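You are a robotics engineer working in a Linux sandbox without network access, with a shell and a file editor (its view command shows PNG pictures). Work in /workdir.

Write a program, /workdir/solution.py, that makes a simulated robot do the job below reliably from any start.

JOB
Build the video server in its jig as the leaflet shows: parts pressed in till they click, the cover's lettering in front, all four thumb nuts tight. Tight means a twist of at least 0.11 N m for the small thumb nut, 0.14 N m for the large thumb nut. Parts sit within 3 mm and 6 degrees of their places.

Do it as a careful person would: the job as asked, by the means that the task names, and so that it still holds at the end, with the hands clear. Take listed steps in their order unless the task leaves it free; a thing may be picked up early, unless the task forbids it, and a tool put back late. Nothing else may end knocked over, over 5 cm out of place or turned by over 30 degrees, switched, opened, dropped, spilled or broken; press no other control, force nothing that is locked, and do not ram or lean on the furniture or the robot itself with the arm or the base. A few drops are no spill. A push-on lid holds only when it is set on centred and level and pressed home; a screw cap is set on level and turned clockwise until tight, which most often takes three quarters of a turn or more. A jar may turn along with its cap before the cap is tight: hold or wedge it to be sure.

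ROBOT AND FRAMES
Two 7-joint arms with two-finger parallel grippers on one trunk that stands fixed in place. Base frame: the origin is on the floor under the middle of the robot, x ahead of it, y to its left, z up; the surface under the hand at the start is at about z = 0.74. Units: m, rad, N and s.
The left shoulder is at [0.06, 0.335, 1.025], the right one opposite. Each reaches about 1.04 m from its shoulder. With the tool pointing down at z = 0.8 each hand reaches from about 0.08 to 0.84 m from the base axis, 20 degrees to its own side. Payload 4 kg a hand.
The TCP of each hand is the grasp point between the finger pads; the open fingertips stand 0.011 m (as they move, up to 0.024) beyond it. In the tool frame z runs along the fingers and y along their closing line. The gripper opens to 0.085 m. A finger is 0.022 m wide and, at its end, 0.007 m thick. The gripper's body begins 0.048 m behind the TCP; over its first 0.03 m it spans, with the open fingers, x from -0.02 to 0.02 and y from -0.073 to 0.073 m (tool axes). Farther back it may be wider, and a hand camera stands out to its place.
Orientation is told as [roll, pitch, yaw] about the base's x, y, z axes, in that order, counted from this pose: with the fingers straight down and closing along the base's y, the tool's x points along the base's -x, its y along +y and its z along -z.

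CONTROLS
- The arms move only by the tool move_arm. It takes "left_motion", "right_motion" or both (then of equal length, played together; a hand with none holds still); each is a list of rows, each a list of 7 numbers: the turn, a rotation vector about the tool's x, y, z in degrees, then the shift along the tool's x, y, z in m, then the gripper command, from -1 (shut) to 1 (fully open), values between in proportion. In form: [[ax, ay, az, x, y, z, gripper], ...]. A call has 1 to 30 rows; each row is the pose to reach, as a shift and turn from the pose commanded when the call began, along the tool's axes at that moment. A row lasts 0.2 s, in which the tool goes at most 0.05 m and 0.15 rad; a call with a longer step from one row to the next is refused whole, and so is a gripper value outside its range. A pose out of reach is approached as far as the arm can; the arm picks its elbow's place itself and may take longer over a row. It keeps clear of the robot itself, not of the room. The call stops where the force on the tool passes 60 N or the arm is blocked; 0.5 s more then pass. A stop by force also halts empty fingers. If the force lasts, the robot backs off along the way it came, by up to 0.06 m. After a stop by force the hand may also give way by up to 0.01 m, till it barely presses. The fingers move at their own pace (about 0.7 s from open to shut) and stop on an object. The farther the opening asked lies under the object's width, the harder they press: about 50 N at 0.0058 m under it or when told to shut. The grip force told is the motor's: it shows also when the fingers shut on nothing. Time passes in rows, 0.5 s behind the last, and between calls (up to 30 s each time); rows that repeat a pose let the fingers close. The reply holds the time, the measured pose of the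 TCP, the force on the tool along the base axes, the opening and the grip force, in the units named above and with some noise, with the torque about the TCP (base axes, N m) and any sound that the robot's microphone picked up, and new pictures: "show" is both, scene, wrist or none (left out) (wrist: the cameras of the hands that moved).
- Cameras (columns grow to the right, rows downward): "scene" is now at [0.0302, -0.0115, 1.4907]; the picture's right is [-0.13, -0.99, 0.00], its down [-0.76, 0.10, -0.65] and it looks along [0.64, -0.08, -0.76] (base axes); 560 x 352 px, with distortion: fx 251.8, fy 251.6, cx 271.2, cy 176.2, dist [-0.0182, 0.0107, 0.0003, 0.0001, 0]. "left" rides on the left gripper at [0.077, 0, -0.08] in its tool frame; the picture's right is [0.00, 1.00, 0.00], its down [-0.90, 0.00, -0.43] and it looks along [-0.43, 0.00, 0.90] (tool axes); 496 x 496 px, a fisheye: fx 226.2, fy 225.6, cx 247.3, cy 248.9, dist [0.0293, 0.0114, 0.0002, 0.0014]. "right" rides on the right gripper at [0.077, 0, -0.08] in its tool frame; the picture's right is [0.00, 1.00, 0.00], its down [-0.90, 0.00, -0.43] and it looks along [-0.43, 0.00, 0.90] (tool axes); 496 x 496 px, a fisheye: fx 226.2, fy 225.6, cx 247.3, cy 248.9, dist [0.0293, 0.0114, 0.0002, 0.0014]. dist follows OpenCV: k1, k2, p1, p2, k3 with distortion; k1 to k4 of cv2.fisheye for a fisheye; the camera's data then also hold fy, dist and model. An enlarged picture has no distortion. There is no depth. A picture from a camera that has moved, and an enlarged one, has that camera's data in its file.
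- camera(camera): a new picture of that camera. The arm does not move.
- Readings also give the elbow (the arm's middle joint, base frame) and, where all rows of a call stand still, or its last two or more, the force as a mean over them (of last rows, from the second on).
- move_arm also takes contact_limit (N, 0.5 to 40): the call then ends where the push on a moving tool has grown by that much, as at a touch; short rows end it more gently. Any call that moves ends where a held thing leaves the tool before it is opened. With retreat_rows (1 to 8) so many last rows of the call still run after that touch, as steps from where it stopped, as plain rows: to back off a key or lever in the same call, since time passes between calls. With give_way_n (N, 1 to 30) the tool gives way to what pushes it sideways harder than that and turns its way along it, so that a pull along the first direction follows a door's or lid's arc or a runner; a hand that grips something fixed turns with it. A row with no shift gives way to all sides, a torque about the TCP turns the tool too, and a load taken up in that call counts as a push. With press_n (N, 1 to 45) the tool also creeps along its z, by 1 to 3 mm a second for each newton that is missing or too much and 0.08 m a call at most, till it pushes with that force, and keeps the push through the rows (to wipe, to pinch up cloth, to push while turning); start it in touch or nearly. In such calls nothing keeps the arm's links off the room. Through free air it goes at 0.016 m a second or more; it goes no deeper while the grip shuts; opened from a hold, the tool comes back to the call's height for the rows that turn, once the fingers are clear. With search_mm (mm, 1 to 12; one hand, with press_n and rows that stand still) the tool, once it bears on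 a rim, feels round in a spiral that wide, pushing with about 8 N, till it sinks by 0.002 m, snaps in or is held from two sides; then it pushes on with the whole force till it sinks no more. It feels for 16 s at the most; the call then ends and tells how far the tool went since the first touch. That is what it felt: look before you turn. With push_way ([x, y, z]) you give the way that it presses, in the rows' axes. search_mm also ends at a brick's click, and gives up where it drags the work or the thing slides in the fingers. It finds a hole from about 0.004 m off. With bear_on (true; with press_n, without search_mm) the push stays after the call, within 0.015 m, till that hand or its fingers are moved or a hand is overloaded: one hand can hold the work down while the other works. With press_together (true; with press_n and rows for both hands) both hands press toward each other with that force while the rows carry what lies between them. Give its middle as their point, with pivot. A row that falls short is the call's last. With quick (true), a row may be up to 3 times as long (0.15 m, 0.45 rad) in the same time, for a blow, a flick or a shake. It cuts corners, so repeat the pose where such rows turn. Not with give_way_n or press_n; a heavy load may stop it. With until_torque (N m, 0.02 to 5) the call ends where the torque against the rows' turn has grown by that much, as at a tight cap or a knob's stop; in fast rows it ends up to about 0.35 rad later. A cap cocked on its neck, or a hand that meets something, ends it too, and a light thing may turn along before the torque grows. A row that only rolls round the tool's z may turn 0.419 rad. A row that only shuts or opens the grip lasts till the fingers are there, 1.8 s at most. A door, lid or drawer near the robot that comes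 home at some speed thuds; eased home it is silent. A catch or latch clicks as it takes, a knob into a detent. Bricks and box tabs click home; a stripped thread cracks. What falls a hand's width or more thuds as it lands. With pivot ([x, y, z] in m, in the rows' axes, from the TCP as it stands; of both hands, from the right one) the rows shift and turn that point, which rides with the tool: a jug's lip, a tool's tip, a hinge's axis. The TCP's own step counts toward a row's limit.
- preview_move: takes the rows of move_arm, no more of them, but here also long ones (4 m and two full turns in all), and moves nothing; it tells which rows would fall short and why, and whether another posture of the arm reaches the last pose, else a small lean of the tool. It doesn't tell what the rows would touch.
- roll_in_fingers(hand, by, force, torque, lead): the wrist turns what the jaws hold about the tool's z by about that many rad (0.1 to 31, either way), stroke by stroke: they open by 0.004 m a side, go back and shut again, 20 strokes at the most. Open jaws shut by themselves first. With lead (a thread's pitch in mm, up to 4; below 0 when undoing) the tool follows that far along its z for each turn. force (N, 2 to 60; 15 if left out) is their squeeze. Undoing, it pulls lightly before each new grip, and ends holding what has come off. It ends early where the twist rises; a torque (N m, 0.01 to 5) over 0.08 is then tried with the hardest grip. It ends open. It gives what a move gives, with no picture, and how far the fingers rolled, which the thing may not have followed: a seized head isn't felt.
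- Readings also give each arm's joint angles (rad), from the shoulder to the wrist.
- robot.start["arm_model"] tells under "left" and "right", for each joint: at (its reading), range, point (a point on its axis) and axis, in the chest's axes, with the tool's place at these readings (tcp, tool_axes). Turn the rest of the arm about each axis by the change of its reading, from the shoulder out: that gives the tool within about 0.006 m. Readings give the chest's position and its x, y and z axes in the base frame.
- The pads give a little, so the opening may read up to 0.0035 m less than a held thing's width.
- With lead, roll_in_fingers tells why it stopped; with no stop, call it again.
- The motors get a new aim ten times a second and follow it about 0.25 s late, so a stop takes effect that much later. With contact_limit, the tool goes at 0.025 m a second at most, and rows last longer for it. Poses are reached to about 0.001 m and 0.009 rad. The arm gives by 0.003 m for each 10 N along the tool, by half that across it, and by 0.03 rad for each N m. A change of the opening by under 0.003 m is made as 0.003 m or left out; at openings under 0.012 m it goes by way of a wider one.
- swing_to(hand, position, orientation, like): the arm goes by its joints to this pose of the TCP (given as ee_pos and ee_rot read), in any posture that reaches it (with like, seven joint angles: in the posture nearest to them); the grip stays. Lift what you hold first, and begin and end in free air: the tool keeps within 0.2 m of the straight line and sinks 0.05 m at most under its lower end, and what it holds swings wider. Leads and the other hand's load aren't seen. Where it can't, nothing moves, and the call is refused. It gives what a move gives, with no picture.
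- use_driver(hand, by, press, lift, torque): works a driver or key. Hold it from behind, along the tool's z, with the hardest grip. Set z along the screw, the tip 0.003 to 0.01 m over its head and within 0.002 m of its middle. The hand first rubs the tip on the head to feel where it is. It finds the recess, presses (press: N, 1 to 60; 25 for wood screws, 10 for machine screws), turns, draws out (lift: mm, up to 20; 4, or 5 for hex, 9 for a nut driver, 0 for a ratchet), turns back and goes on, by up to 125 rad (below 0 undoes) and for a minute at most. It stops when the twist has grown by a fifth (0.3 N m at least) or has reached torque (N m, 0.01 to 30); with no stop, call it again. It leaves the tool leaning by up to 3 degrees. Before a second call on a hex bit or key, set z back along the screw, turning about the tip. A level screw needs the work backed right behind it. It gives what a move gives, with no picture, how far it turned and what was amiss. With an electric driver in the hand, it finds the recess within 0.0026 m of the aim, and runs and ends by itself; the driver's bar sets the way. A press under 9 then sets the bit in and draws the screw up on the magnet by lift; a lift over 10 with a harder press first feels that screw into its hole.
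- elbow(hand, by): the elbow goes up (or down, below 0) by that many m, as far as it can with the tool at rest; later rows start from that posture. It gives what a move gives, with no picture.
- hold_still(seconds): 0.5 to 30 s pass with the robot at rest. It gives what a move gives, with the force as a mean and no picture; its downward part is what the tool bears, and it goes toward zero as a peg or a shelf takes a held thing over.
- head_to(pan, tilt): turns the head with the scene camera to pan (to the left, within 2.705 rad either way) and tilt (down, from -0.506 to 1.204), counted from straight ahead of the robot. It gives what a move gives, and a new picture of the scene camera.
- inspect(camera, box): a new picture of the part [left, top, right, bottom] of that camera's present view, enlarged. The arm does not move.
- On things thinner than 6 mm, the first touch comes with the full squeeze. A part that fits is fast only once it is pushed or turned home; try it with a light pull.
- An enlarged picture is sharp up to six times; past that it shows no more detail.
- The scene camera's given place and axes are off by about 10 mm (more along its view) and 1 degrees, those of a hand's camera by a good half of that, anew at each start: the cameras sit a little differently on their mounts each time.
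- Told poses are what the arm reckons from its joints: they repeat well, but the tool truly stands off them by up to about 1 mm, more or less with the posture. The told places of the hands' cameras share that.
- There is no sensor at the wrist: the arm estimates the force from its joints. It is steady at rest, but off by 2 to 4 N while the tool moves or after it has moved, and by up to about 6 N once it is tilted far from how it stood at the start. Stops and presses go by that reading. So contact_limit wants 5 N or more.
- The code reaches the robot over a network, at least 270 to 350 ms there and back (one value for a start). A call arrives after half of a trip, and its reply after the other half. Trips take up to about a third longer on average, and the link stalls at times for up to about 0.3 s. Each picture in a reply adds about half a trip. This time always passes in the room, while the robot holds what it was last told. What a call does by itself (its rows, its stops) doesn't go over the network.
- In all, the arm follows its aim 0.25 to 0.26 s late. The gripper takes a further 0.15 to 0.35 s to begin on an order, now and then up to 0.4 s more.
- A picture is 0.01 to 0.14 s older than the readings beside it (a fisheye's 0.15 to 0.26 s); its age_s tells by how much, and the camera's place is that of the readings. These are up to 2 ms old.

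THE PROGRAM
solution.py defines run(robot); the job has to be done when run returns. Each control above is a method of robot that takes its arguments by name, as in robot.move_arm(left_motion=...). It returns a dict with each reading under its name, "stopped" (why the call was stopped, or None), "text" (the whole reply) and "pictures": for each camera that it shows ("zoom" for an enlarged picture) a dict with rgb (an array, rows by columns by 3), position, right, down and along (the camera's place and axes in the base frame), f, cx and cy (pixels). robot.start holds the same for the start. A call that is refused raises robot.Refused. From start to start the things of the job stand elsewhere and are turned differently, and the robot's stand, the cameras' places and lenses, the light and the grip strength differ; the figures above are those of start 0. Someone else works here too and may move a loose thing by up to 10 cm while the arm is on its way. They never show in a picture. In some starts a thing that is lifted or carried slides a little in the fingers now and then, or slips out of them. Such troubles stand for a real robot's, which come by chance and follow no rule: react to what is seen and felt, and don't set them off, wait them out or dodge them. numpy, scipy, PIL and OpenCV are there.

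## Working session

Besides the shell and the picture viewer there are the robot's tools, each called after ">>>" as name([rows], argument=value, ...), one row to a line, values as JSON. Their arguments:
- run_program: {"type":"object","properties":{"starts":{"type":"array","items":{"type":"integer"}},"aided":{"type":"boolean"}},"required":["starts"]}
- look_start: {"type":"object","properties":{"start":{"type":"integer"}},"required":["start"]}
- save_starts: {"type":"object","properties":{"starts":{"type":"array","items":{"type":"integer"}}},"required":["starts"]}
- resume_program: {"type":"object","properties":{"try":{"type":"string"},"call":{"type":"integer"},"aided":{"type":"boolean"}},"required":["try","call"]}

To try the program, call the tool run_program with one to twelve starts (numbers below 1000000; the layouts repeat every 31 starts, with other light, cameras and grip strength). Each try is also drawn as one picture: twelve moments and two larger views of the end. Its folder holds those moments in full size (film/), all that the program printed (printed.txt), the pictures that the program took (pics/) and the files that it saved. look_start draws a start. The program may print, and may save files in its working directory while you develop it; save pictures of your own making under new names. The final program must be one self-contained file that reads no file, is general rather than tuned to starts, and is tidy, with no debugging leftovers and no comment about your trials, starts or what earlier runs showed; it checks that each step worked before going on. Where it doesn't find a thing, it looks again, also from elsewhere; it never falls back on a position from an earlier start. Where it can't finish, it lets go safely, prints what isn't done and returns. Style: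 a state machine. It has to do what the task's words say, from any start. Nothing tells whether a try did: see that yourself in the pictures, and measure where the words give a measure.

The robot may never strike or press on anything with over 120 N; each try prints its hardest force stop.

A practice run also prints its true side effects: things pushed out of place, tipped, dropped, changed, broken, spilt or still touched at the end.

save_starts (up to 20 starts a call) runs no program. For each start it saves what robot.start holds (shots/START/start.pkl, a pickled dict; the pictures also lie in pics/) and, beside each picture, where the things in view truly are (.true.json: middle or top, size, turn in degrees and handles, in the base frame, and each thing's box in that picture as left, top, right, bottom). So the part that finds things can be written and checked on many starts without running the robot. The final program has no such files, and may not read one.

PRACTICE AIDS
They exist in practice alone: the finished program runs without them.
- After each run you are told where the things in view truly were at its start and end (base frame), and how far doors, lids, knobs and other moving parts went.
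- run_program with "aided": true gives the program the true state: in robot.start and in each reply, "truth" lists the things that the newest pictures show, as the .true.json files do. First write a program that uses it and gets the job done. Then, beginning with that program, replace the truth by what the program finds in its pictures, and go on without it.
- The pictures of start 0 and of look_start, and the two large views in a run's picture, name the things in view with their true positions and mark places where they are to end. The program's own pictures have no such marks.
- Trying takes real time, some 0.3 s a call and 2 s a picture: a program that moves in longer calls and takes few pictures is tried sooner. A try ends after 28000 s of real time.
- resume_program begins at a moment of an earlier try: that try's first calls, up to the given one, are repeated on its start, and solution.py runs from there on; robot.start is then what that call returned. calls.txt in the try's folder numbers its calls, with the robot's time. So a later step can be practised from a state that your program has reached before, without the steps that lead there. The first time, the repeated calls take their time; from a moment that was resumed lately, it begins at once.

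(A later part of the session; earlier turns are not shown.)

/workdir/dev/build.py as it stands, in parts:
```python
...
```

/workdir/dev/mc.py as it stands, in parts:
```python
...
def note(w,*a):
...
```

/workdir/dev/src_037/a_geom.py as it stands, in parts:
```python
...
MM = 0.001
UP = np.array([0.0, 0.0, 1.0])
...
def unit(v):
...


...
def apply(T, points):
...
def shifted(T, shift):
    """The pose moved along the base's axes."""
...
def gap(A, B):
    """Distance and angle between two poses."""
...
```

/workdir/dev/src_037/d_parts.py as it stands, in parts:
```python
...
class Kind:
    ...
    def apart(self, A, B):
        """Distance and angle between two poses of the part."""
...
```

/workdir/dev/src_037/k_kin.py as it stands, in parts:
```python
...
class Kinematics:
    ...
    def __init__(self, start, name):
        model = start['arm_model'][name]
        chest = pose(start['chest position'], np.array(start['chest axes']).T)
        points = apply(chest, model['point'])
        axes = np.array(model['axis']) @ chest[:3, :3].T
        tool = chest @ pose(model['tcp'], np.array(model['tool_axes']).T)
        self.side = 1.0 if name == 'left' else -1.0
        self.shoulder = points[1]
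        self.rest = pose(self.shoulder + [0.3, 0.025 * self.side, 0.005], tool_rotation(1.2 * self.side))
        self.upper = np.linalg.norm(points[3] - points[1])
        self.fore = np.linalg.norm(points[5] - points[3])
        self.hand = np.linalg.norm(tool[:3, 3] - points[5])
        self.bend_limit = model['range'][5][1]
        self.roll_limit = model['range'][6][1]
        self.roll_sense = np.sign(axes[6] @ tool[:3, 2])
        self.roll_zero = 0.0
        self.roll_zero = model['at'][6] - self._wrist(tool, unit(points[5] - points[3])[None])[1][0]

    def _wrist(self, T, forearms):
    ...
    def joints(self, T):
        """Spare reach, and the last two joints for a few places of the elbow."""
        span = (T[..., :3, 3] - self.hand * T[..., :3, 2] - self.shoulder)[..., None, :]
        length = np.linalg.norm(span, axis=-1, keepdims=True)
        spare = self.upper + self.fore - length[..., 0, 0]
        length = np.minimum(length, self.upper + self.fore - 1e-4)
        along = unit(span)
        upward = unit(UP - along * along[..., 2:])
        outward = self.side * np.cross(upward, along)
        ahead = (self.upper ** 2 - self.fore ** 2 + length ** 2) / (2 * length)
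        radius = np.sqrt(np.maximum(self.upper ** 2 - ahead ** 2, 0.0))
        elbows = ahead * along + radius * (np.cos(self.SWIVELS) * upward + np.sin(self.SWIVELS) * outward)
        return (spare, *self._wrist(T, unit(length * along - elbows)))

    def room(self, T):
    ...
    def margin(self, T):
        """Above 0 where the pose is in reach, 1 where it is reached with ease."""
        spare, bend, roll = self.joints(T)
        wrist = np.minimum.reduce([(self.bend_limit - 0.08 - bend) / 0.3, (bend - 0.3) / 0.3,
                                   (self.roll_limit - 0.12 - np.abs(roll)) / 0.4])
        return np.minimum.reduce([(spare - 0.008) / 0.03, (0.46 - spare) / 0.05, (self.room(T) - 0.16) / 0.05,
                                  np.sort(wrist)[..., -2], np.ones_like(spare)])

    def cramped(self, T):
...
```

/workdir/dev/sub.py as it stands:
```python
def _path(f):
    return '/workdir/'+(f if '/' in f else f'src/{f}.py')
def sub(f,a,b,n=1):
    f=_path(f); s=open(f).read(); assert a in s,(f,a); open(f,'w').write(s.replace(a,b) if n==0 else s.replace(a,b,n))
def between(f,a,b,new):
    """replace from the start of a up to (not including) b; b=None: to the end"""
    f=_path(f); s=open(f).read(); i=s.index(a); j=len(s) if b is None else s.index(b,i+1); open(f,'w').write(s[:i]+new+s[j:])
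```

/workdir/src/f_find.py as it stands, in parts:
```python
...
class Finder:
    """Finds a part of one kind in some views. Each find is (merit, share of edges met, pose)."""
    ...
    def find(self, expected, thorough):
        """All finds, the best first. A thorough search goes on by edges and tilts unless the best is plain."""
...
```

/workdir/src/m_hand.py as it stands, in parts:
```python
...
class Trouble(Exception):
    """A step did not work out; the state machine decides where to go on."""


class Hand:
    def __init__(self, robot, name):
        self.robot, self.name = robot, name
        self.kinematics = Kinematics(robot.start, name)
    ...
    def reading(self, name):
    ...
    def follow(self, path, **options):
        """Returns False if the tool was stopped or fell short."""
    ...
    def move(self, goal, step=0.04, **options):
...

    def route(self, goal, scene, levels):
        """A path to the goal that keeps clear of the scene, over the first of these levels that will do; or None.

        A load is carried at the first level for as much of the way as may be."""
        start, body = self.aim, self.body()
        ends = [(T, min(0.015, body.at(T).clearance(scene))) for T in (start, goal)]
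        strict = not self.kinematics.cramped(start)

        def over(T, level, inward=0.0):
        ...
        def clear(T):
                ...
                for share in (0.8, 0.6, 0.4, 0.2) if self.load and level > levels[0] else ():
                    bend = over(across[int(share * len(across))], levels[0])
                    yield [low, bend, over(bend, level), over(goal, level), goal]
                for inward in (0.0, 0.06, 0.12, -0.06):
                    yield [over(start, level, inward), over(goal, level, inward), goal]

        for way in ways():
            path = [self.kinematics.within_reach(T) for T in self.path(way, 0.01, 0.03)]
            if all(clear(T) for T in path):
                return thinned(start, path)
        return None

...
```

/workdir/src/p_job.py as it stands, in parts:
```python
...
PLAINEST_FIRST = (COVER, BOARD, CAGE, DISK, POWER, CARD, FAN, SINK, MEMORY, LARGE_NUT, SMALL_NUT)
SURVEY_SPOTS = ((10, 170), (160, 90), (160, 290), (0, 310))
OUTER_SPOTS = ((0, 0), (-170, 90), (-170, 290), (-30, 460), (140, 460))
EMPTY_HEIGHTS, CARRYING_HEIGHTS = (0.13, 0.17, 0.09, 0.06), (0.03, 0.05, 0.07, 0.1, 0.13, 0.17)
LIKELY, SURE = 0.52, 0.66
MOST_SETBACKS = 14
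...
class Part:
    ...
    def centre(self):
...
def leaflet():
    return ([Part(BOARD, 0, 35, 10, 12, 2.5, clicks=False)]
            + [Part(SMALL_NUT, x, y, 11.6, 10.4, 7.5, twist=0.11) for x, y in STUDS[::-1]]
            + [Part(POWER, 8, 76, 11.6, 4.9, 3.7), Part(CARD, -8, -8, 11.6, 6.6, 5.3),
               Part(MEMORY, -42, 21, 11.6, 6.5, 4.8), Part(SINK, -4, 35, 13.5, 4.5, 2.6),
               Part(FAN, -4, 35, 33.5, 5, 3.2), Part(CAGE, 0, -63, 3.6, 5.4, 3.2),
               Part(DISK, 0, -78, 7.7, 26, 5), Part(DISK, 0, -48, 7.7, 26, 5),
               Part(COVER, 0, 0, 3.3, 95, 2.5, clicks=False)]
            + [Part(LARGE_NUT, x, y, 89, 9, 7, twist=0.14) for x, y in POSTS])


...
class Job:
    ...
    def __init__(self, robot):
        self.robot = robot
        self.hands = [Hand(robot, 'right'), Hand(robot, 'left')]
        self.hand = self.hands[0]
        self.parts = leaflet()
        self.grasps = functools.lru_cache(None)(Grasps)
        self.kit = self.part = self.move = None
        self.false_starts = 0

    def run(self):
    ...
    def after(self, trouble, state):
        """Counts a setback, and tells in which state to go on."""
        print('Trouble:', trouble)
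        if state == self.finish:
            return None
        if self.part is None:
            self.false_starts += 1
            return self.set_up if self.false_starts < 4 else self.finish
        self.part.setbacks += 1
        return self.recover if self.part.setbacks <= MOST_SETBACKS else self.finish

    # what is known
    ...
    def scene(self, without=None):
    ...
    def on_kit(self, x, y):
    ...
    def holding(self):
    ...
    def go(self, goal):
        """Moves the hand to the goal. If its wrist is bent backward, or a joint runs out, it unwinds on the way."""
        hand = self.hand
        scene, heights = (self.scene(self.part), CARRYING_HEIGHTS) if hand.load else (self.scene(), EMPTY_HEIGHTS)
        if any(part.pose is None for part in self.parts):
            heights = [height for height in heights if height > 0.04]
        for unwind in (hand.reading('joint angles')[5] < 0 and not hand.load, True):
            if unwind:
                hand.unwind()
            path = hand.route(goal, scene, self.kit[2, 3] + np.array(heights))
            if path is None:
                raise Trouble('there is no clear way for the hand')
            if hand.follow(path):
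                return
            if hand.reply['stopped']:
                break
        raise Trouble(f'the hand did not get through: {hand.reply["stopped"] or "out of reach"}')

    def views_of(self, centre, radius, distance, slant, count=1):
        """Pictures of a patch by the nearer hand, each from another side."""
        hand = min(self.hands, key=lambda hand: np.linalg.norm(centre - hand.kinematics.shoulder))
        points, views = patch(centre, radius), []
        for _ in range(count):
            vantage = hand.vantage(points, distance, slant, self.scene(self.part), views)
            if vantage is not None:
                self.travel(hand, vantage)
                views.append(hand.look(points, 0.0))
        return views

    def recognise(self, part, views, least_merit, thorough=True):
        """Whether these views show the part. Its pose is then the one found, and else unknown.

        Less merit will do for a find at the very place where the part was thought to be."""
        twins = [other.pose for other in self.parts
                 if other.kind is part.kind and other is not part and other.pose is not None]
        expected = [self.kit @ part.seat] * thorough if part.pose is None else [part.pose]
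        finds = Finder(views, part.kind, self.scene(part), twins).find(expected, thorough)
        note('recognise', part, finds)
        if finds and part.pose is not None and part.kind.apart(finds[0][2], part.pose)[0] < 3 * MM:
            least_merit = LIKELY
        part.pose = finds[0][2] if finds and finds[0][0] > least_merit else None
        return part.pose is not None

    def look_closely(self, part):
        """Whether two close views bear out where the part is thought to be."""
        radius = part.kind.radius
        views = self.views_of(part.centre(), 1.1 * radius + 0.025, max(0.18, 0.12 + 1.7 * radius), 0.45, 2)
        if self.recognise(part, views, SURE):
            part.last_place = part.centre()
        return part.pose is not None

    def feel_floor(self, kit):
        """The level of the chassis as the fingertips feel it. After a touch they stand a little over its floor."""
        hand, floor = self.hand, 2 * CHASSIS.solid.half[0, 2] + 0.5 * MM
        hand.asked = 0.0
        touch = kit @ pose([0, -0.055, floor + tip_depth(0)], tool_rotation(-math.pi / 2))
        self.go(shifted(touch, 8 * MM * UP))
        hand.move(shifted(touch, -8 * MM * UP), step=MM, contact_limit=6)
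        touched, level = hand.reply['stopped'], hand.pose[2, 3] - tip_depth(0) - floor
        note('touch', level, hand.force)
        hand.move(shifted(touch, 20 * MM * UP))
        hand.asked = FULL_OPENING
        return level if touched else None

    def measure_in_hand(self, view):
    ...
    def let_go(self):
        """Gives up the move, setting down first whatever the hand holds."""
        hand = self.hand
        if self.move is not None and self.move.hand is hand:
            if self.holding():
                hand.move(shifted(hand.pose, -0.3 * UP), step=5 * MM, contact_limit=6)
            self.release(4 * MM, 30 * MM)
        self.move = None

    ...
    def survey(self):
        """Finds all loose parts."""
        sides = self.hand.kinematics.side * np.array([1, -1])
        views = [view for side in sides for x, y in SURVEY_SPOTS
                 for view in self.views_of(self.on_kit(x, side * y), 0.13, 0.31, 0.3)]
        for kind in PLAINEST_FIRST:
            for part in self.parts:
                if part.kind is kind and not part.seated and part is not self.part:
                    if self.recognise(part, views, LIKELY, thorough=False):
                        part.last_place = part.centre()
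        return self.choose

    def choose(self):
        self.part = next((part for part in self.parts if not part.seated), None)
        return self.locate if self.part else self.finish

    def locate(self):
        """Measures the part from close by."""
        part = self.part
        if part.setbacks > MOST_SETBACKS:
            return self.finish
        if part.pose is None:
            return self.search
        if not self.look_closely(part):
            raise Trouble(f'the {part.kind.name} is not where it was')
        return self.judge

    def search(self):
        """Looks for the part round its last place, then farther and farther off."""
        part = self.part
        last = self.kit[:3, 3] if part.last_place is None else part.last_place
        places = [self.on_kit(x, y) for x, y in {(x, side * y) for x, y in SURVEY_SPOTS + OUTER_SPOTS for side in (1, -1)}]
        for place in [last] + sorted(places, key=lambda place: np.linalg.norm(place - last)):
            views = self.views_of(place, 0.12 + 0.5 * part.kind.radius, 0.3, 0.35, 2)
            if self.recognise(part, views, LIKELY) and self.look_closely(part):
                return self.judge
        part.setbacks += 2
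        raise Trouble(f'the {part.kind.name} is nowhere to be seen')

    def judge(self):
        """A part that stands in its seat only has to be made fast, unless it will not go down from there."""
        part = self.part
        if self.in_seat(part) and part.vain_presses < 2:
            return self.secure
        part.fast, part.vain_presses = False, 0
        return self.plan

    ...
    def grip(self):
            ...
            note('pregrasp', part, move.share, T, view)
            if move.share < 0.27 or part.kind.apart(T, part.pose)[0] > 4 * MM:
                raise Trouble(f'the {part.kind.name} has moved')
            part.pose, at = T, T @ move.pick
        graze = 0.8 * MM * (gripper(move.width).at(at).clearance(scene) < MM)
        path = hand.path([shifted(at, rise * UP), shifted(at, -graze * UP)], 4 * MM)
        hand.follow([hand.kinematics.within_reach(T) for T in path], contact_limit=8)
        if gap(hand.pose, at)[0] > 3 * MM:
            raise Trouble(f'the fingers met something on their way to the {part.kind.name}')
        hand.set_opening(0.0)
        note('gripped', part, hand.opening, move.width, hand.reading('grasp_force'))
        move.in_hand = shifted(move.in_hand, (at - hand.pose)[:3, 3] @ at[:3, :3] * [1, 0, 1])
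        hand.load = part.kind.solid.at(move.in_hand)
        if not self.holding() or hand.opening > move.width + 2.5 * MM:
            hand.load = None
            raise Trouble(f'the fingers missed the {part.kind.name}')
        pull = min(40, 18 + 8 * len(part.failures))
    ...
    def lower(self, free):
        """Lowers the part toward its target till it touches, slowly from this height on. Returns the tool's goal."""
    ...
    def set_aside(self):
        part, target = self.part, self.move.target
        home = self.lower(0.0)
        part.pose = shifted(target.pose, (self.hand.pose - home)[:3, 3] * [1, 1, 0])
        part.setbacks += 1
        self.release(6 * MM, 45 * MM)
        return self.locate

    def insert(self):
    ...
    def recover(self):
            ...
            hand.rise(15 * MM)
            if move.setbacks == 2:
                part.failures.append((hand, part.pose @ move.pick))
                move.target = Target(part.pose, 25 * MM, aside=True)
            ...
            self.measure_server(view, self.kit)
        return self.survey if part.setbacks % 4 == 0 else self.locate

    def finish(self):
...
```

```bash
cd /workdir && cat dev/survey.py; echo ----; cat dev/mc.py; echo ---; cat dev/lib.py; ls runs | tail -30; df -h . | tail -1
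```

```text
exec(open('/workdir/dev/lib.py').read())
import multiprocessing as mp, json
cv2.setNumThreads(1)
LAST=[None]
def note(w,*a):
    if w=='recognise': LAST[0]=a[1]
def one(name):
    if name[:3]=='010':
        s=int(name.split('start')[1]); V,K=load10(s); views=[v for v in V if v.name!='cal']
        D=pickle.load(open('/workdir/runs/029_start2/dev.pkl','rb')); J=jobat(D,[s for k,s in D['states'].items() if k[1]=='survey'][0]); J.kit=K
        truth={}
        for f in glob.glob(f'/workdir/shots/{s}/**/*.true.json',recursive=True):
            o=json.load(open(f)); o=o if isinstance(o,list) else o['things']
            for t in o: truth.setdefault(t['name'],[]).append(dict(centre=t.get('centre') or t.get('middle')))
    else:
        V,D=loadrun(name); key=[k for k in D['states'] if k[1]=='survey'][0]; J=jobat(D,D['states'][key]); views=[v for v in V if v.state=='survey'][:8]
        truth={}
        for v in views:
            for k,l in v.o['truth'].items(): truth.setdefault(k,[]).extend(l)
    out=[]; t0=time.process_time()
    for kind in PLAINEST_FIRST:
        for p in J.parts:
            if p.kind is kind:
                J.recognise(p,views,LIKELY,False); F=LAST[0]
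                e=lambda T:min([np.linalg.norm(apply(T,kind.middle)-t['centre'])*1000 for t in truth.get(kind.name,[])]+[999])
                out.append(f"{kind.name.split()[-1][:3]} {F[0][0]:.2f}"+(f"(ERR{e(F[0][2]):.0f})" if e(F[0][2])>3.5 else '') if F else kind.name+' NONE')
    return name+' '+' '.join(out)+f' cpu {time.process_time()-t0:.0f}'
with mp.Pool(2) as P:
    for r in P.imap(one,sys.argv[1:]): print(r,flush=True)
----
"""mc.py word count seed: plan feasibility on random layouts"""
exec(open('/workdir/dev/lib.py').read())
import multiprocessing as mp
D=pickle.load(open('/workdir/runs/037_start15/dev.pkl','rb')); key=[k for k in D['states'] if k[1]=='choose'][0]
G=functools.lru_cache(None)(Grasps); COSTS={}
_pm=plan_move
def plan_move(*a,**k):
    m=_pm(*a,**k)
    if m: m.cost=LAST[0]
    return m
LAST=[0]
def note(w,*a):
    if w=='cost': LAST[0]=a[0]
REG={'main board':((0.69,0.77),(-0.08,0.0),UPRIGHT),'heat sink':((0.68,0.79),(-0.21,-0.11),UPRIGHT),'cooling fan':((0.54,0.83),(-0.46,-0.33),UPRIGHT),
 'network card':((0.54,0.73),(0.16,0.33),ON_Y),'power block':((0.54,0.73),(0.16,0.33),ON_Y)}
def layout(seed,moved=None):
    rng=np.random.default_rng(seed); J=jobat(D,pickle.loads(pickle.dumps(D['states'][key]))); J.grasps=G
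    J.kit=pose(J.kit[:3,3],Rotation.from_matrix(J.kit[:3,:3]).as_matrix())
    for p in J.parts:
        if p.kind.name in REG: p.pose=None
    def put(p,sampler,up,room):
        for _ in range(300):
            x,y=sampler(); base=J.kit[2,3]
            T=pose([x,y,base+(0.010 if p.kind is BOARD else 0)])@laid(p.kind,np.array(up,float),rng.uniform(0,6.283))
            loose=join([q.solid() for q in J.parts if q.pose is not None and q is not p]+[CHASSIS.solid.at(J.kit),LEAFLET.at(J.kit)])
            if p.kind.solid.at(T).clearance(loose)>room and (p.kind is BOARD or p.kind.solid.at(shifted(T,0.3*MM*UP)).clearance(FIXTURES.at(J.kit))>0): p.pose=T; return True
    for p in J.parts:
        if p.kind.name in REG:
            xr,yr,up=REG[p.kind.name]
            if not put(p,lambda:(rng.uniform(*xr),rng.uniform(*yr)),up,ROOM): return layout(seed+100000)
        elif p.twist:
            c=p.centre(); put(p,lambda:c[:2]+rng.uniform(-0.025,0.025,2),UPRIGHT,ROOM)
    sh=rng.choice([0,0,0,-0.05,0.05]) if SHIFT else 0
    J.kit=shifted(J.kit,[0,sh,0])
    for p in J.parts: p.pose=shifted(p.pose,[0,sh,0])
    return J,sh
ROOM=float(os.environ.get('ROOM',0.015)); SHIFT=int(os.environ.get('SHIFT',1))
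def one(seed):
    J,sh=layout(seed); out=[]
    for p in J.parts:
        J.part=p
        if any(w in p.kind.name for w in sys.argv[1].split(',')):
            t0=time.process_time(); res='NONE'
            for stops,limit in USUAL_TIERS+DARING_TIERS:
                m=J.first_move(p.pose,stops,limit)
                if m: res=f'stops {stops} lim {limit} cost {m.cost:.1f} skew {np.degrees(gap(m.pick,inverse(m.in_hand))[1]):.0f}'; break
            near=min([(p.solid().clearance(q.solid()),q.kind.name) for q in J.parts if q is not p and not q.seated]+[(1,"")])
            out.append((p.kind.name,res,f'seed {seed} sh {sh} at {p.centre()[:2]-[0,sh]} near {near[1]} {near[0]*1000:.0f} t {time.process_time()-t0:.0f}'))
        p.seated=True; p.pose=J.kit@p.seat
    return out
if __name__=='__main__' and len(sys.argv)>2:
    import collections; C=collections.Counter(); s0=int(sys.argv[3]) if len(sys.argv)>3 else 0
    with mp.Pool(2) as P:
        for out in P.imap_unordered(one,range(s0,s0+int(sys.argv[2]))):
            for n,r,d in out:
                C[n,' '.join(r.split()[:4])]+=1
                if r=='NONE' or 'lim 12' in r: print(n,r,d,flush=True)
    for k in sorted(C): print(k,C[k])
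---
import pickle,glob,sys,os,time
_ns=globals()
for _f in sorted(glob.glob('/workdir/src/*.py')): exec(compile(open(_f).read(),_f,'exec'),_ns)
np.set_printoptions(precision=4,suppress=True,linewidth=200)
def load(path):
    out=[]
    for o in pickle.load(open(path,'rb')):
        v=View(o,o['tool']@o['mount'],o['tool'],gripper(o['opening']).at(o['tool'])); v.o=o; v.name=o['name']; v.side=o['hand']; v.opening=o['opening']; v.mount=o['mount']; out.append(v)
    return out
def tile(ims,cols,path,size=None):
    ims=[cv2.resize(i,(size,size*i.shape[0]//i.shape[1]),interpolation=cv2.INTER_AREA if size<i.shape[1] else cv2.INTER_CUBIC) if size else i for i in ims]
    h=max(i.shape[0] for i in ims); w=max(i.shape[1] for i in ims); rows=(len(ims)+cols-1)//cols
    M=np.zeros((rows*h,cols*w,3),np.uint8)
    for k,i in enumerate(ims): M[k//cols*h:k//cols*h+i.shape[0],k%cols*w:k%cols*w+i.shape[1]]=i
    cv2.imwrite(path,M[...,::-1])
def ortho(v,T,ax,off,x0,x1,y0,y1,res=0.00033,grid=0.01,gam=0.7):
    xs=np.arange(x0,x1,res); ys=np.arange(y0,y1,res); X,Y=np.meshgrid(xs,ys)
    P=np.zeros(X.shape+(3,)); P[...,ax[0]]=X; P[...,ax[1]]=Y; P[...,3-ax[0]-ax[1]]=off
    uv=v.project(apply(T,P)).astype(np.float32)
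    im=cv2.remap(v.rgb,uv[...,0],uv[...,1],cv2.INTER_CUBIC)
    im=(255*(im/255.)**gam).astype(np.uint8)
    for x in np.arange(np.ceil(x0/grid)*grid,x1-res,grid):
        u=int(round((x-x0)/res)); im[::6,u]=(255,0,0); cv2.putText(im,f'{x*1000:.0f}',(u+2,12),0,0.35,(255,0,0),1)
    for y in np.arange(np.ceil(y0/grid)*grid,y1-res,grid):
        u=int(round((y-y0)/res)); im[u,::6]=(255,0,0); cv2.putText(im,f'{y*1000:.0f}',(2,u-2),0,0.35,(255,0,0),1)
    return im
def overlay(v,items,others=None,k=1.5,gam=0.7,spacing=5):
    im=cv2.resize((255*(v.rgb/255.)**gam).astype(np.uint8),None,fx=k,fy=k,interpolation=cv2.INTER_CUBIC)
    for j,(s,T) in enumerate(items):
        oth=[b.at(U) for i,(b,U) in enumerate(items) if i!=j]+([others] if others is not None else [])
        o=Outline(v,s,T,join(oth) if oth else None,spacing)
        for p in o.pixels:
            q=np.round(((p+0.5)*k-0.5)*16).astype(int); cv2.circle(im,(int(q[0]),int(q[1])),12,(255,0,0) if j%2==0 else (255,0,255),-1,cv2.LINE_AA,4)
    return im
def geofit(views,build,par,T0,free,cal=None,reach=0.003,others=None,sig=1.0,pose_spread=(.01,.01,.01,.05,.05,.1),jit=0.0003,calfree=False,verbose=True):
    """fit geometry parameters (dict, mm), the pose and per-view jitter"""
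    par=dict(par); n=len(views); names=list(free)
    D=np.eye(4) if cal is None else cal
    sp=np.r_[pose_spread,[0.01]*6 if calfree else [1e-7]*6,[jit]*(3*n)]
    def mk(i): 
        v=views[i]
        return lambda x:(shifted(v.tool@v.mount@nudged(D,x[6:12]),x[12+3*i:15+3*i]),nudged(T0,x[:6]))
    pl=[mk(i) for i in range(n)]
    x,sc=adjust([(v,build(**par),others,p) for v,p in zip(views,pl)],sp,reach)
    p0=dict(par)
    seen=lambda p,x:(lambda c,T:inverse(c)@T)(*p(x))
    for width in [1.2,0.8,0.8,0.6,0.5,0.4,0.4] if names else []:
        S=build(**par); dS=[build(**{**par,k:par[k]+0.01}) for k in names]
        O=[]
        for v,p in zip(views,pl):
            v.pose,T=p(x); scale=v.f/np.linalg.norm(T[:3,3]-v.pose[:3,3])
            o=Outline(v,S,T,others,4); o.search(seen(p,x),max(4,1.3*width*MM*scale)); 
            loc=np.einsum('ni,nij->nj',o.points-S.centre[o.owners],S.axes[o.owners])/S.half[o.owners]
            o.dp=np.stack([(d.centre[o.owners]+np.einsum('nij,nj->ni',d.axes[o.owners],loc*d.half[o.owners])-o.points)/0.01 for d in dS],2)
            O.append((o,p,max(0.9,0.5*width*MM*scale)))
        for it in range(4):
            g=np.array([par[k]-p0[k] for k in names])
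            A=np.diag(1/np.r_[sp,[sig]*len(names)]**2); b=-A@np.r_[x,g]
            for o,p,spread in O:
                now=seen(p,x); ap,tr,_=o.misfit(now,spread)
                ch=np.stack([offset(seen(p,x+st),now) for st in np.eye(len(x))*1e-6],1)/1e-6
                sl=o.slopes(now); J=np.c_[sl@ch,np.einsum('ni,nik->nk',sl[:,:3]@now[:3,:3],o.dp)]
                A+=J.T@(J*tr[:,None]); b+=J.T@(tr*ap)
            d=np.linalg.solve(A,b); x=x+d[:len(x)]
            for k,e in zip(names,d[len(x):]): par[k]+=e
            for o,p,_ in O: o.points=o.points+o.dp@d[len(x):]
        sc=np.concatenate([o.misfit(seen(p,x),1.3*s)[2] for o,p,s in O]).mean()
    for v,p in zip(views,pl): v.pose=p(x)[0]
    T=nudged(T0,x[:6])
    if verbose:
        print('score',round(sc,3),'pos',T[:3,3],'rot',np.degrees(turn_of(T)),'jit',np.round(np.abs(x[12:]).max()*1000,2))
        print({k:round(float(par[k]),2) for k in names})
    return par,T,nudged(D,x[6:12]),x
def load10(s):
    cal=pickle.load(open('/workdir/dev/cal10.pkl','rb')); V=load(f'/workdir/runs/010_start{s}/survey.pkl')
    for v in V: v.pose=v.told=v.tool@cal[s,v.side][0]
    C=cal[s,'right'][1]
    for h in ('left','right'):
        cast=np.median([colour_cast(v,paints_seen(v,(FIXTURES+CHASSIS.solid).at(C)+v.hand),'mat') for v in V if v.side==h and v.name=='cal'],0)
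        for v in V:
            if v.side==h: v.cast=cast
    return V,C
def note(*a): pass
def loadrun(name):
    D=pickle.load(open(f'/workdir/runs/{name}/dev.pkl','rb')); V=[]
    for o in D['views']:
        v=View(dict(o,rgb=cv2.imdecode(o['jpg'],1)),o['told'],o['tool'],gripper(o['opening']).at(o['tool']),o['cast']); v.o=o; v.call=o['call']; v.state=o['state']; V.append(v)
    return V,D
def jobat(D,snap):
    class R: start=D['start']
    J=Job(R); ns={}; src=open('/workdir/dev/hook.py').read(); exec(src[src.index('def restore'):src.index('def run(robot)')],_ns); restore(J,snap); return J
027_start0
028_start1
028_start19
028_start8
029_start2
030_start2
031_start1
031_start10
031_start19
031_start4
032_start1
033_start1
034_start1
035_start19
036_start35
036_start50
037_start11
037_start12
037_start15
037_start9
038_start11
038_start3
038_start5
038_start6
039_start13
039_start14
039_start16
039_start17
039_start18
039_start7
/dev/vda        252G  3.0G   79G   4% /
```

```bash
cd /workdir && export OMP_NUM_THREADS=1 OPENBLAS_NUM_THREADS=1 && python dev/t.py 038_start{11,3,5,6} 039_start{7,13,14,16,17,18} | sed 's/ roll.*\]//' | tr -s ' ' | cut -c1-150 | awk '{m=0; for(i=1;i<=NF;i++){v=$i; gsub(/[\[\]]/,"",v); if(i>6&&v+0==v&&(v>1.9||v<-1.9)&&v<3.2) m=1} if(m) print}' | head -40; grep -h -A2 "== set_aside" runs/03[789]_start*/log.txt | grep "# down" | sed 's/.*\[ *\(.*\)\] F.*/\1/' | awk '{print $3}' | sort -n | tr '\n' ' '
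```

```text
start11 215 powe l [60, 30] j5 [1.5 1.7 1.8 2. ] [-0.3 0.2 0.6 0.9] bend [1.4 2.1] [0.7 0.9] 
start11 263 netw l [37, 52] j5 [0.2 0.4 0.6 0.8] [1.7 1.8 1.9 2. ] bend [1.9 2. ] [1.2 1.9] 
start3 211 powe l [19, 68] j5 [0.3 0.5 0.8 1. ] [-0.9 -0.7 -0.4 -0. ] bend [1.6 1.8] [1.1 0.8] 
start3 254 netw l [37, 52] j5 [1. 1.2 1.4 1.5] [-0.6 -0.3 -0. 0.3] bend [1.3 1.9] [1. 0.9] 
start5 235 powe l [45, 45] j5 [-1.7 -1.9 1.9 1.7] [1.6 1.7 1.8 1.9] bend [0.4 0.4] [1.1 1.8] BAD
start5 267 powe l [45, 45] j5 [-1.7 -1.8 1.8 1.7] [1.6 1.7 1.8 1.9] bend [0.4 0.4] [1.1 1.8] 
start5 331 netw l [22, 68] j5 [0.4 0.6 0.9 1. ] [-0.8 -0.5 -0.2 0.1] bend [1.4 1.7] [1.2 0.9] 
start5 377 netw l [20, 60] j5 [0.7 0.9 1.1 1.3] [-0.6 -0.4 -0.1 0.2] bend [1.2 1.7] [1.1 1. ] 
start5 735 larg r [30, 60] j5 [-2.2 -2.1 -2. -2. ] [ 0.4 0.2 -0. -0.3] bend [0.6 1.3] [1.6 1.6] 
start6 216 powe l [22, 68] j5 [0.5 0.7 0.9 1.2] [-0.9 -0.6 -0.3 0. ] bend [1.5 1.8] [1.1 0.8] 
start6 295 netw l [30, 60] j5 [1.6 1.7 1.7 1.8] [-0.4 -0.2 0. 0.3] bend [0.7 1.4] [1.6 1.6] 
start7 264 powe l [22, 68] j5 [-0. 0.3 0.5 0.8] [2.5 2.5 2.6 2.8] bend [1.1 1.2] [1.6 2. ] BAD
start7 305 powe l [22, 68] j5 [1. 1.2 1.4 1.6] [-0.9 -0.7 -0.4 -0. ] bend [0.9 1.5] [1.1 0.8] 
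start7 324 powe l [30, 60] j5 [0.7 1. 1.2 1.4] [-0.9 -0.6 -0.2 0.2] bend [1.5 1.9] [1. 0.7] 
start7 367 netw l [22, 68] j5 [0.9 1.1 1.3 1.5] [-0.8 -0.5 -0.3 0.1] bend [1. 1.6] [1.2 0.9] 
start7 647 larg r [52, 38] j5 [-0.1 -0.3 -0.5 -0.7] [-1.3 -1.4 -1.4 -1.5] bend [1.6 1.8] [1. 1.8] 
start7 671 larg r [45, 45] j5 [-0.3 -0.5 -0.7 -0.8] [ 0.6 0.2 -0.3 -0.6] bend [1.6 1.9] [0.7 0.7] 
start7 693 larg r [30, 60] j5 [-0.9 -1.1 -1.2 -1.3] [ 0.7 0.4 0. -0.3] bend [1.1 1.7] [0.9 0.8] 
start13 351 powe r [60, 30] j5 [-2.7 -2.6 -2.6 -2.7] [ 0.2 -0.2 -0.6 -0.9] bend [0.7 1. ] [0.7 0.9] 
start13 378 netw l [22, 68] j5 [0.1 0.7 1. 1.3] [-0.5 -0.3 -0. 0.2] bend [0.4 0.9] [1.7 1.7] 
start13 863 smal r [36, 60] j5 [ 0.5 -0.4 -1. -1.3] [ 0.9 0.6 0.1 -0.4] bend [0.3 0.6] [0.7 0.5] 
start13 882 smal r [60, 30] j5 [-0. -0.2 -0.3 -0.5] [-1.6 -1.7 -1.7 -1.8] bend [1.9 2. ] [0.6 1.3] 
start13 911 smal r [39, 52] j5 [-1.8 -1.9 -2. -2.1] [ 0. -0.2 -0.4 -0.5] bend [0.6 1.2] [1.6 1.7] 
start13 930 smal l [60, 30] j5 [-0.9 -0.6 -0.3 0.1] [1. 1.3 1.5 1.7] bend [0.9 0.8] [0.9 1.4] 
start14 216 powe l [37, 52] j5 [-0. 0.2 0.4 0.7] [1.9 1.9 2. 2. ] bend [1.7 1.8] [1.2 1.9] 
start14 264 netw l [22, 68] j5 [1.3 1.5 1.6 1.7] [-0.8 -0.5 -0.2 0. ] bend [0.5 1.2] [1.4 1.3] 
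start14 296 netw l [37, 52] j5 [2.2 2.1 2.1 2.1] [-0.6 -0.3 -0. 0.3] bend [0.7 1.3] [1.3 1.2] 
start14 325 netw r [22, 68] j5 [-0.7 -1. -1.2 -1.5] [1. 0.7 0.4 0.1] bend [1.1 1.3] [0.9 0.8] 
start14 356 netw r [37, 52] j5 [-1.1 -1.4 -1.6 -1.9] [-2.2 -2.3 -2.3 -2.4] bend [0.9 1.3] [0.8 1.2] 
start14 659 smal r [38, 52] j5 [-1.9 -1.9 -2. -2.1] [ 0. -0.2 -0.4 -0.5] bend [0.5 1.1] [1.5 1.7] 
start14 678 smal l [60, 30] j5 [-0.9 -0.6 -0.3 0.1] [1. 1.3 1.5 1.7] bend [0.9 0.7] [0.9 1.4] 
start16 349 powe l [14, 52] j5 [0.6 0.8 1.1 1.3] [-0.7 -0.3 0. 0.3] bend [1.3 1.6] [0.9 0.8] 
start16 397 netw l [30, 60] j5 [1.3 1.4 1.6 1.7] [-0.4 -0.2 0. 0.3] bend [0.9 1.6] [1.6 1.6] 
start17 215 powe l [60, 30] j5 [-2.6 -2.8 -2.9 3.1] [-0.2 0.2 0.6 0.9] bend [1. 0.8] [0.7 0.9] 
start17 239 netw l [22, 68] j5 [1.6 1.6 1.7 1.8] [-0.8 -0.5 -0.2 0.1] bend [0.5 1.2] [1.2 1. ] 
start18 214 powe l [30, 60] j5 [0.2 0.4 0.6 0.8] [-0.8 -0.5 -0.1 0.3] bend [1.6 1.8] [0.9 0.7] 
start18 250 powe l [60, 30] j5 [-0.9 -0.6 -0.2 0.2] [-0.3 0.2 0.6 0.9] bend [1. 0.7] [0.6 0.9] 
start18 276 netw l [22, 68] j5 [1.2 1.5 1.6 1.7] [-0.5 -0.3 -0.1 0.1] bend [0.2 0.9] [1.7 1.6] 
-1.45 -0.89 -0.54 -0.51 -0.46 -0.44 -0.38 -0.34 -0.33 -0.31 -0.29 -0.24 -0.21 -0.17 -0.13 -0.12 -0.1 -0.1 -0.07 -0.07 -0. 0.01 0.05 0.15 0.2 0.23 0.25 0.25 0.28 0.29 0.31 0.31 0.47 1.01 1.12 1.27 1.61 2.34 2.81 3.52 3.87 
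```

```bash
cd /workdir && cp -r src dev/src_039 && cat > dev/p.py <<'EOF'
exec(open('/workdir/dev/sub.py').read())
# joint 5
sub('k_kin',"""        self.bend_limit = model['range'][5][1]
        self.roll_limit = model['range'][6][1]
""","""        self.twist_limit, self.bend_limit, self.roll_limit = (high for _, high in model['range'][4:])
""")
sub('k_kin','"""Spare reach, and the last two joints for a few places of the elbow."""','"""Spare reach; and for a few places of the elbow, the bend and roll of the wrist and the forearm\'s twist."""')
sub('k_kin',"""        return (spare, *self._wrist(T, unit(length * along - elbows)))
""","""        forearms = unit(length * along - elbows)
        hinges, fingers = unit(np.cross(elbows, forearms)), T[..., None, :3, 2]
        twists = np.arctan2((hinges * fingers).sum(-1), (np.cross(hinges, forearms) * fingers).sum(-1))
        return (spare, *self._wrist(T, forearms), np.unwrap(twists))
""")
sub('k_kin',"        spare, bend, roll = self.joints(T)\n","        spare, bend, roll, twist = self.joints(T)\n")
sub('k_kin',"""                                  np.sort(wrist)[..., -2], np.ones_like(spare)])
""","""                                  np.sort(wrist)[..., -2], (self.twist_limit - 0.5 - np.abs(twist).max(-1)) / 0.3,
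                                  np.ones_like(spare)])
""")
# bumps
sub('m_hand','''    """A step did not work out; the state machine decides where to go on."""
''','''    """A step did not work out; the state machine decides where to go on."""


class Bump(Trouble):
    """The hand has met something unforeseen, so that other things may not be where they were thought to be."""
''')
sub('m_hand',"""            if all(clear(T) for T in path):
""","""            if all(gap(T, before)[1] < 0.13 and clear(T) for before, T in zip([start] + path, path)):
""")
sub('p_job',"EMPTY_HEIGHTS, CARRYING_HEIGHTS = (0.13, 0.17, 0.09, 0.06), (0.03, 0.05, 0.07, 0.1, 0.13, 0.17)\nLIKELY, SURE = 0.52, 0.66",
"SAFE_HEIGHTS, CARRYING_HEIGHTS = (0.13, 0.17, 0.09, 0.06), (0.03, 0.05, 0.07, 0.1, 0.13, 0.17)\nLIKELY, SURE, PLAIN = 0.52, 0.66, 0.8")
sub('p_job',"11.6, 10.4, 7.5, twist=0.11","11.6, 10.4, 6.1, twist=0.11")
sub('p_job',"89, 9, 7, twist=0.14","89, 9, 6.1, twist=0.14")
sub('p_job',"        self.false_starts = 0\n","        self.false_starts, self.stale = 0, False\n")
sub('p_job',"""        self.part.setbacks += 1
        return self.recover if""","""        self.part.setbacks += 1
        self.stale |= isinstance(trouble, Bump) or self.part.setbacks % 4 == 0
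        return self.recover if""")
between('p_job',"        scene, heights = (self.scene(self.part), CARRYING_HEIGHTS)","    def views_of","""        scene = self.scene(self.part if hand.load else None)
        all_known = not self.stale and all(part.pose is not None for part in self.parts)
        heights = CARRYING_HEIGHTS if hand.load and all_known else SAFE_HEIGHTS
        for unwind in (hand.reading('joint angles')[5] < 0 and not hand.load, True):
            if unwind:
                hand.unwind()
            path = hand.route(goal, scene, self.kit[2, 3] + np.array(heights))
            if path is None:
                raise Trouble('there is no clear way for the hand')
            if hand.follow(path):
                return
            if hand.reply['stopped'] or np.linalg.norm(hand.force) > 20:
                raise Bump(f'the hand did not get through: {hand.reply["stopped"] or "something is in its way"}')
        raise Trouble('the hand does not reach its goal')

""")
between('p_job',"    def recognise(","    def feel_floor",'''    def recognise(self, part, views, least_merit, thorough=True):
        """How plainly these views show the part, whose pose is then the one found; or 0, and its pose is unknown.

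        Less merit will do for a find at the very place where the part was thought to be."""
        twins = [other.pose for other in self.parts
                 if other.kind is part.kind and other is not part and other.pose is not None]
        expected = [self.kit @ part.seat] * thorough if part.pose is None else [part.pose]
        finds = Finder(views, part.kind, self.scene(part), twins).find(expected, thorough)
        note('recognise', part, finds)
        thought, part.pose = part.pose, None
        for merit, _, T in finds[:1]:
            if merit > SURE or part.last_place is None:
                part.last_place = apply(T, part.kind.middle)
            if merit > (LIKELY if thought is not None and part.kind.apart(T, thought)[0] < 3 * MM else least_merit):
                part.pose = T
                return merit
        return 0.0

    def look_closely(self, part):
        """Whether two close views bear out where the part is thought to be."""
        radius = part.kind.radius
        views = self.views_of(part.centre(), 1.1 * radius + 0.025, max(0.18, 0.12 + 1.7 * radius), 0.45, 2)
        return self.recognise(part, views, SURE) > 0

    def seek(self, part):
        """Whether the part is found round its last place, or farther and farther off."""
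        last = self.kit[:3, 3] if part.last_place is None else part.last_place
        spots = {(x, side * y) for x, y in SURVEY_SPOTS + OUTER_SPOTS for side in (1, -1)}
        for place in [last] + sorted((self.on_kit(*xy) for xy in spots), key=lambda at: np.linalg.norm(at - last)):
            views = self.views_of(place, 0.12 + 0.5 * part.kind.radius, 0.3, 0.35, 2)
            if self.recognise(part, views, LIKELY) and self.look_closely(part):
                return True
        return False

''')
sub('p_job','''            if self.holding():
                hand.move(shifted(hand.pose, -0.3 * UP), step=5 * MM, contact_limit=6)
''','''            for _ in range(12):
                if not self.holding() or hand.put_down(40 * MM):
                    break
''')
sub('m_hand','''    def route(self''','''    def put_down(self, depth):
        """Sinks by this much at the most, and tells whether it has touched."""
        self.move(shifted(self.pose, -depth * UP), step=5 * MM, contact_limit=6)
        return bool(self.reply['stopped'])

    def route(self''')
between('p_job','        """Finds all loose parts."""',"    def choose",'''        """Finds all loose parts. One that leaves a doubt is looked at from close by."""
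        sides = self.hand.kinematics.side * np.array([1, -1])
        views = [view for side in sides for x, y in SURVEY_SPOTS
                 for view in self.views_of(self.on_kit(x, side * y), 0.13, 0.31, 0.3)]
        self.stale = False
        for part in sorted(self.parts, key=lambda part: PLAINEST_FIRST.index(part.kind)):
            if not part.seated and part is not self.part:
                merit = self.recognise(part, views, LIKELY, thorough=False)
                if merit < PLAIN and not (merit and self.look_closely(part)):
                    self.seek(part)
        return self.choose

''')
sub('p_job',"""        if part.pose is None:
            return self.search
""","""        if self.stale:
            return self.survey
        if part.pose is None:
            return self.search
""")
between('p_job','        """Looks for the part round its last place, then farther and farther off."""',"    def judge",'''        if not self.seek(self.part):
            self.part.setbacks += 2
            raise Trouble(f'the {self.part.kind.name} is nowhere to be seen')
        return self.judge

''')
sub('p_job',"raise Trouble(f'the fingers met something on their way","raise Bump(f'the fingers met something on their way")
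sub('p_job',"""        home = self.lower(0.0)
        part.pose = shifted(target.pose, (self.hand.pose - home)[:3, 3] * [1, 1, 0])
""","""        home = self.lower(0.0)
        shift = (self.hand.pose - home)[:3, 3]
        if shift[2] > 9 * MM:
            raise Bump(f'something lies where the {part.kind.name} was to be set down')
        part.pose = shifted(target.pose, shift * [1, 1, 0])
""")
sub('p_job',"            if move.setbacks == 2:\n","            if move.setbacks == 2 or self.stale:\n")
sub('p_job',"        return self.survey if part.setbacks % 4 == 0 else self.locate\n","        return self.locate\n")
EOF
python dev/p.py && grep -n "stale" src/p_job.py
```

```text
66:        self.false_starts, self.stale = 0, False
85:        self.stale |= isinstance(trouble, Bump) or self.part.setbacks % 4 == 0
147:        all_known = not self.stale and all(part.pose is not None for part in self.parts)
319:        self.stale = False
336:        if self.stale:
551:            if move.setbacks == 2 or self.stale:
```

```bash
cd /workdir && export OMP_NUM_THREADS=1 OPENBLAS_NUM_THREADS=1 && time timeout 560 python dev/mc.py power,card,fan,sink,board,nut 24 0
```

```text
('cooling fan', 'stops 0 lim 6') 24
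('heat sink', 'stops 0 lim 6') 24
('large thumb nut', 'stops 0 lim 6') 48
('main board', 'stops 0 lim 6') 24
('network card', 'stops 1 lim 6') 15
('network card', 'stops 1 lim 7.5') 2
('network card', 'stops 2 lim 7.5') 7
('power block', 'stops 0 lim 6') 10
('power block', 'stops 1 lim 6') 14
('small thumb nut', 'stops 0 lim 6') 48
real	2m28.146s
user	4m44.343s
sys	0m0.407s
```

```bash
cd /workdir && export OMP_NUM_THREADS=1 OPENBLAS_NUM_THREADS=1 && sed -n 140,162p src/p_job.py && python dev/build.py --limit 3600 && python -c "import ast;ast.parse(open('solution.py').read());print('ok')"
```

```text
            self.hand = hand
        self.go(goal)

    def go(self, goal):
        """Moves the hand to the goal. If its wrist is bent backward, or a joint runs out, it unwinds on the way."""
        hand = self.hand
        scene = self.scene(self.part if hand.load else None)
        all_known = not self.stale and all(part.pose is not None for part in self.parts)
        heights = CARRYING_HEIGHTS if hand.load and all_known else SAFE_HEIGHTS
        for unwind in (hand.reading('joint angles')[5] < 0 and not hand.load, True):
            if unwind:
                hand.unwind()
            path = hand.route(goal, scene, self.kit[2, 3] + np.array(heights))
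            if path is None:
                raise Trouble('there is no clear way for the hand')
            if hand.follow(path):
                return
            if hand.reply['stopped'] or np.linalg.norm(hand.force) > 20:
                raise Bump(f'the hand did not get through: {hand.reply["stopped"] or "something is in its way"}')
        raise Trouble('the hand does not reach its goal')

    def views_of(self, centre, radius, distance, slant, count=1):
        """Pictures of a patch by the nearer hand, each from another side."""
ok
```

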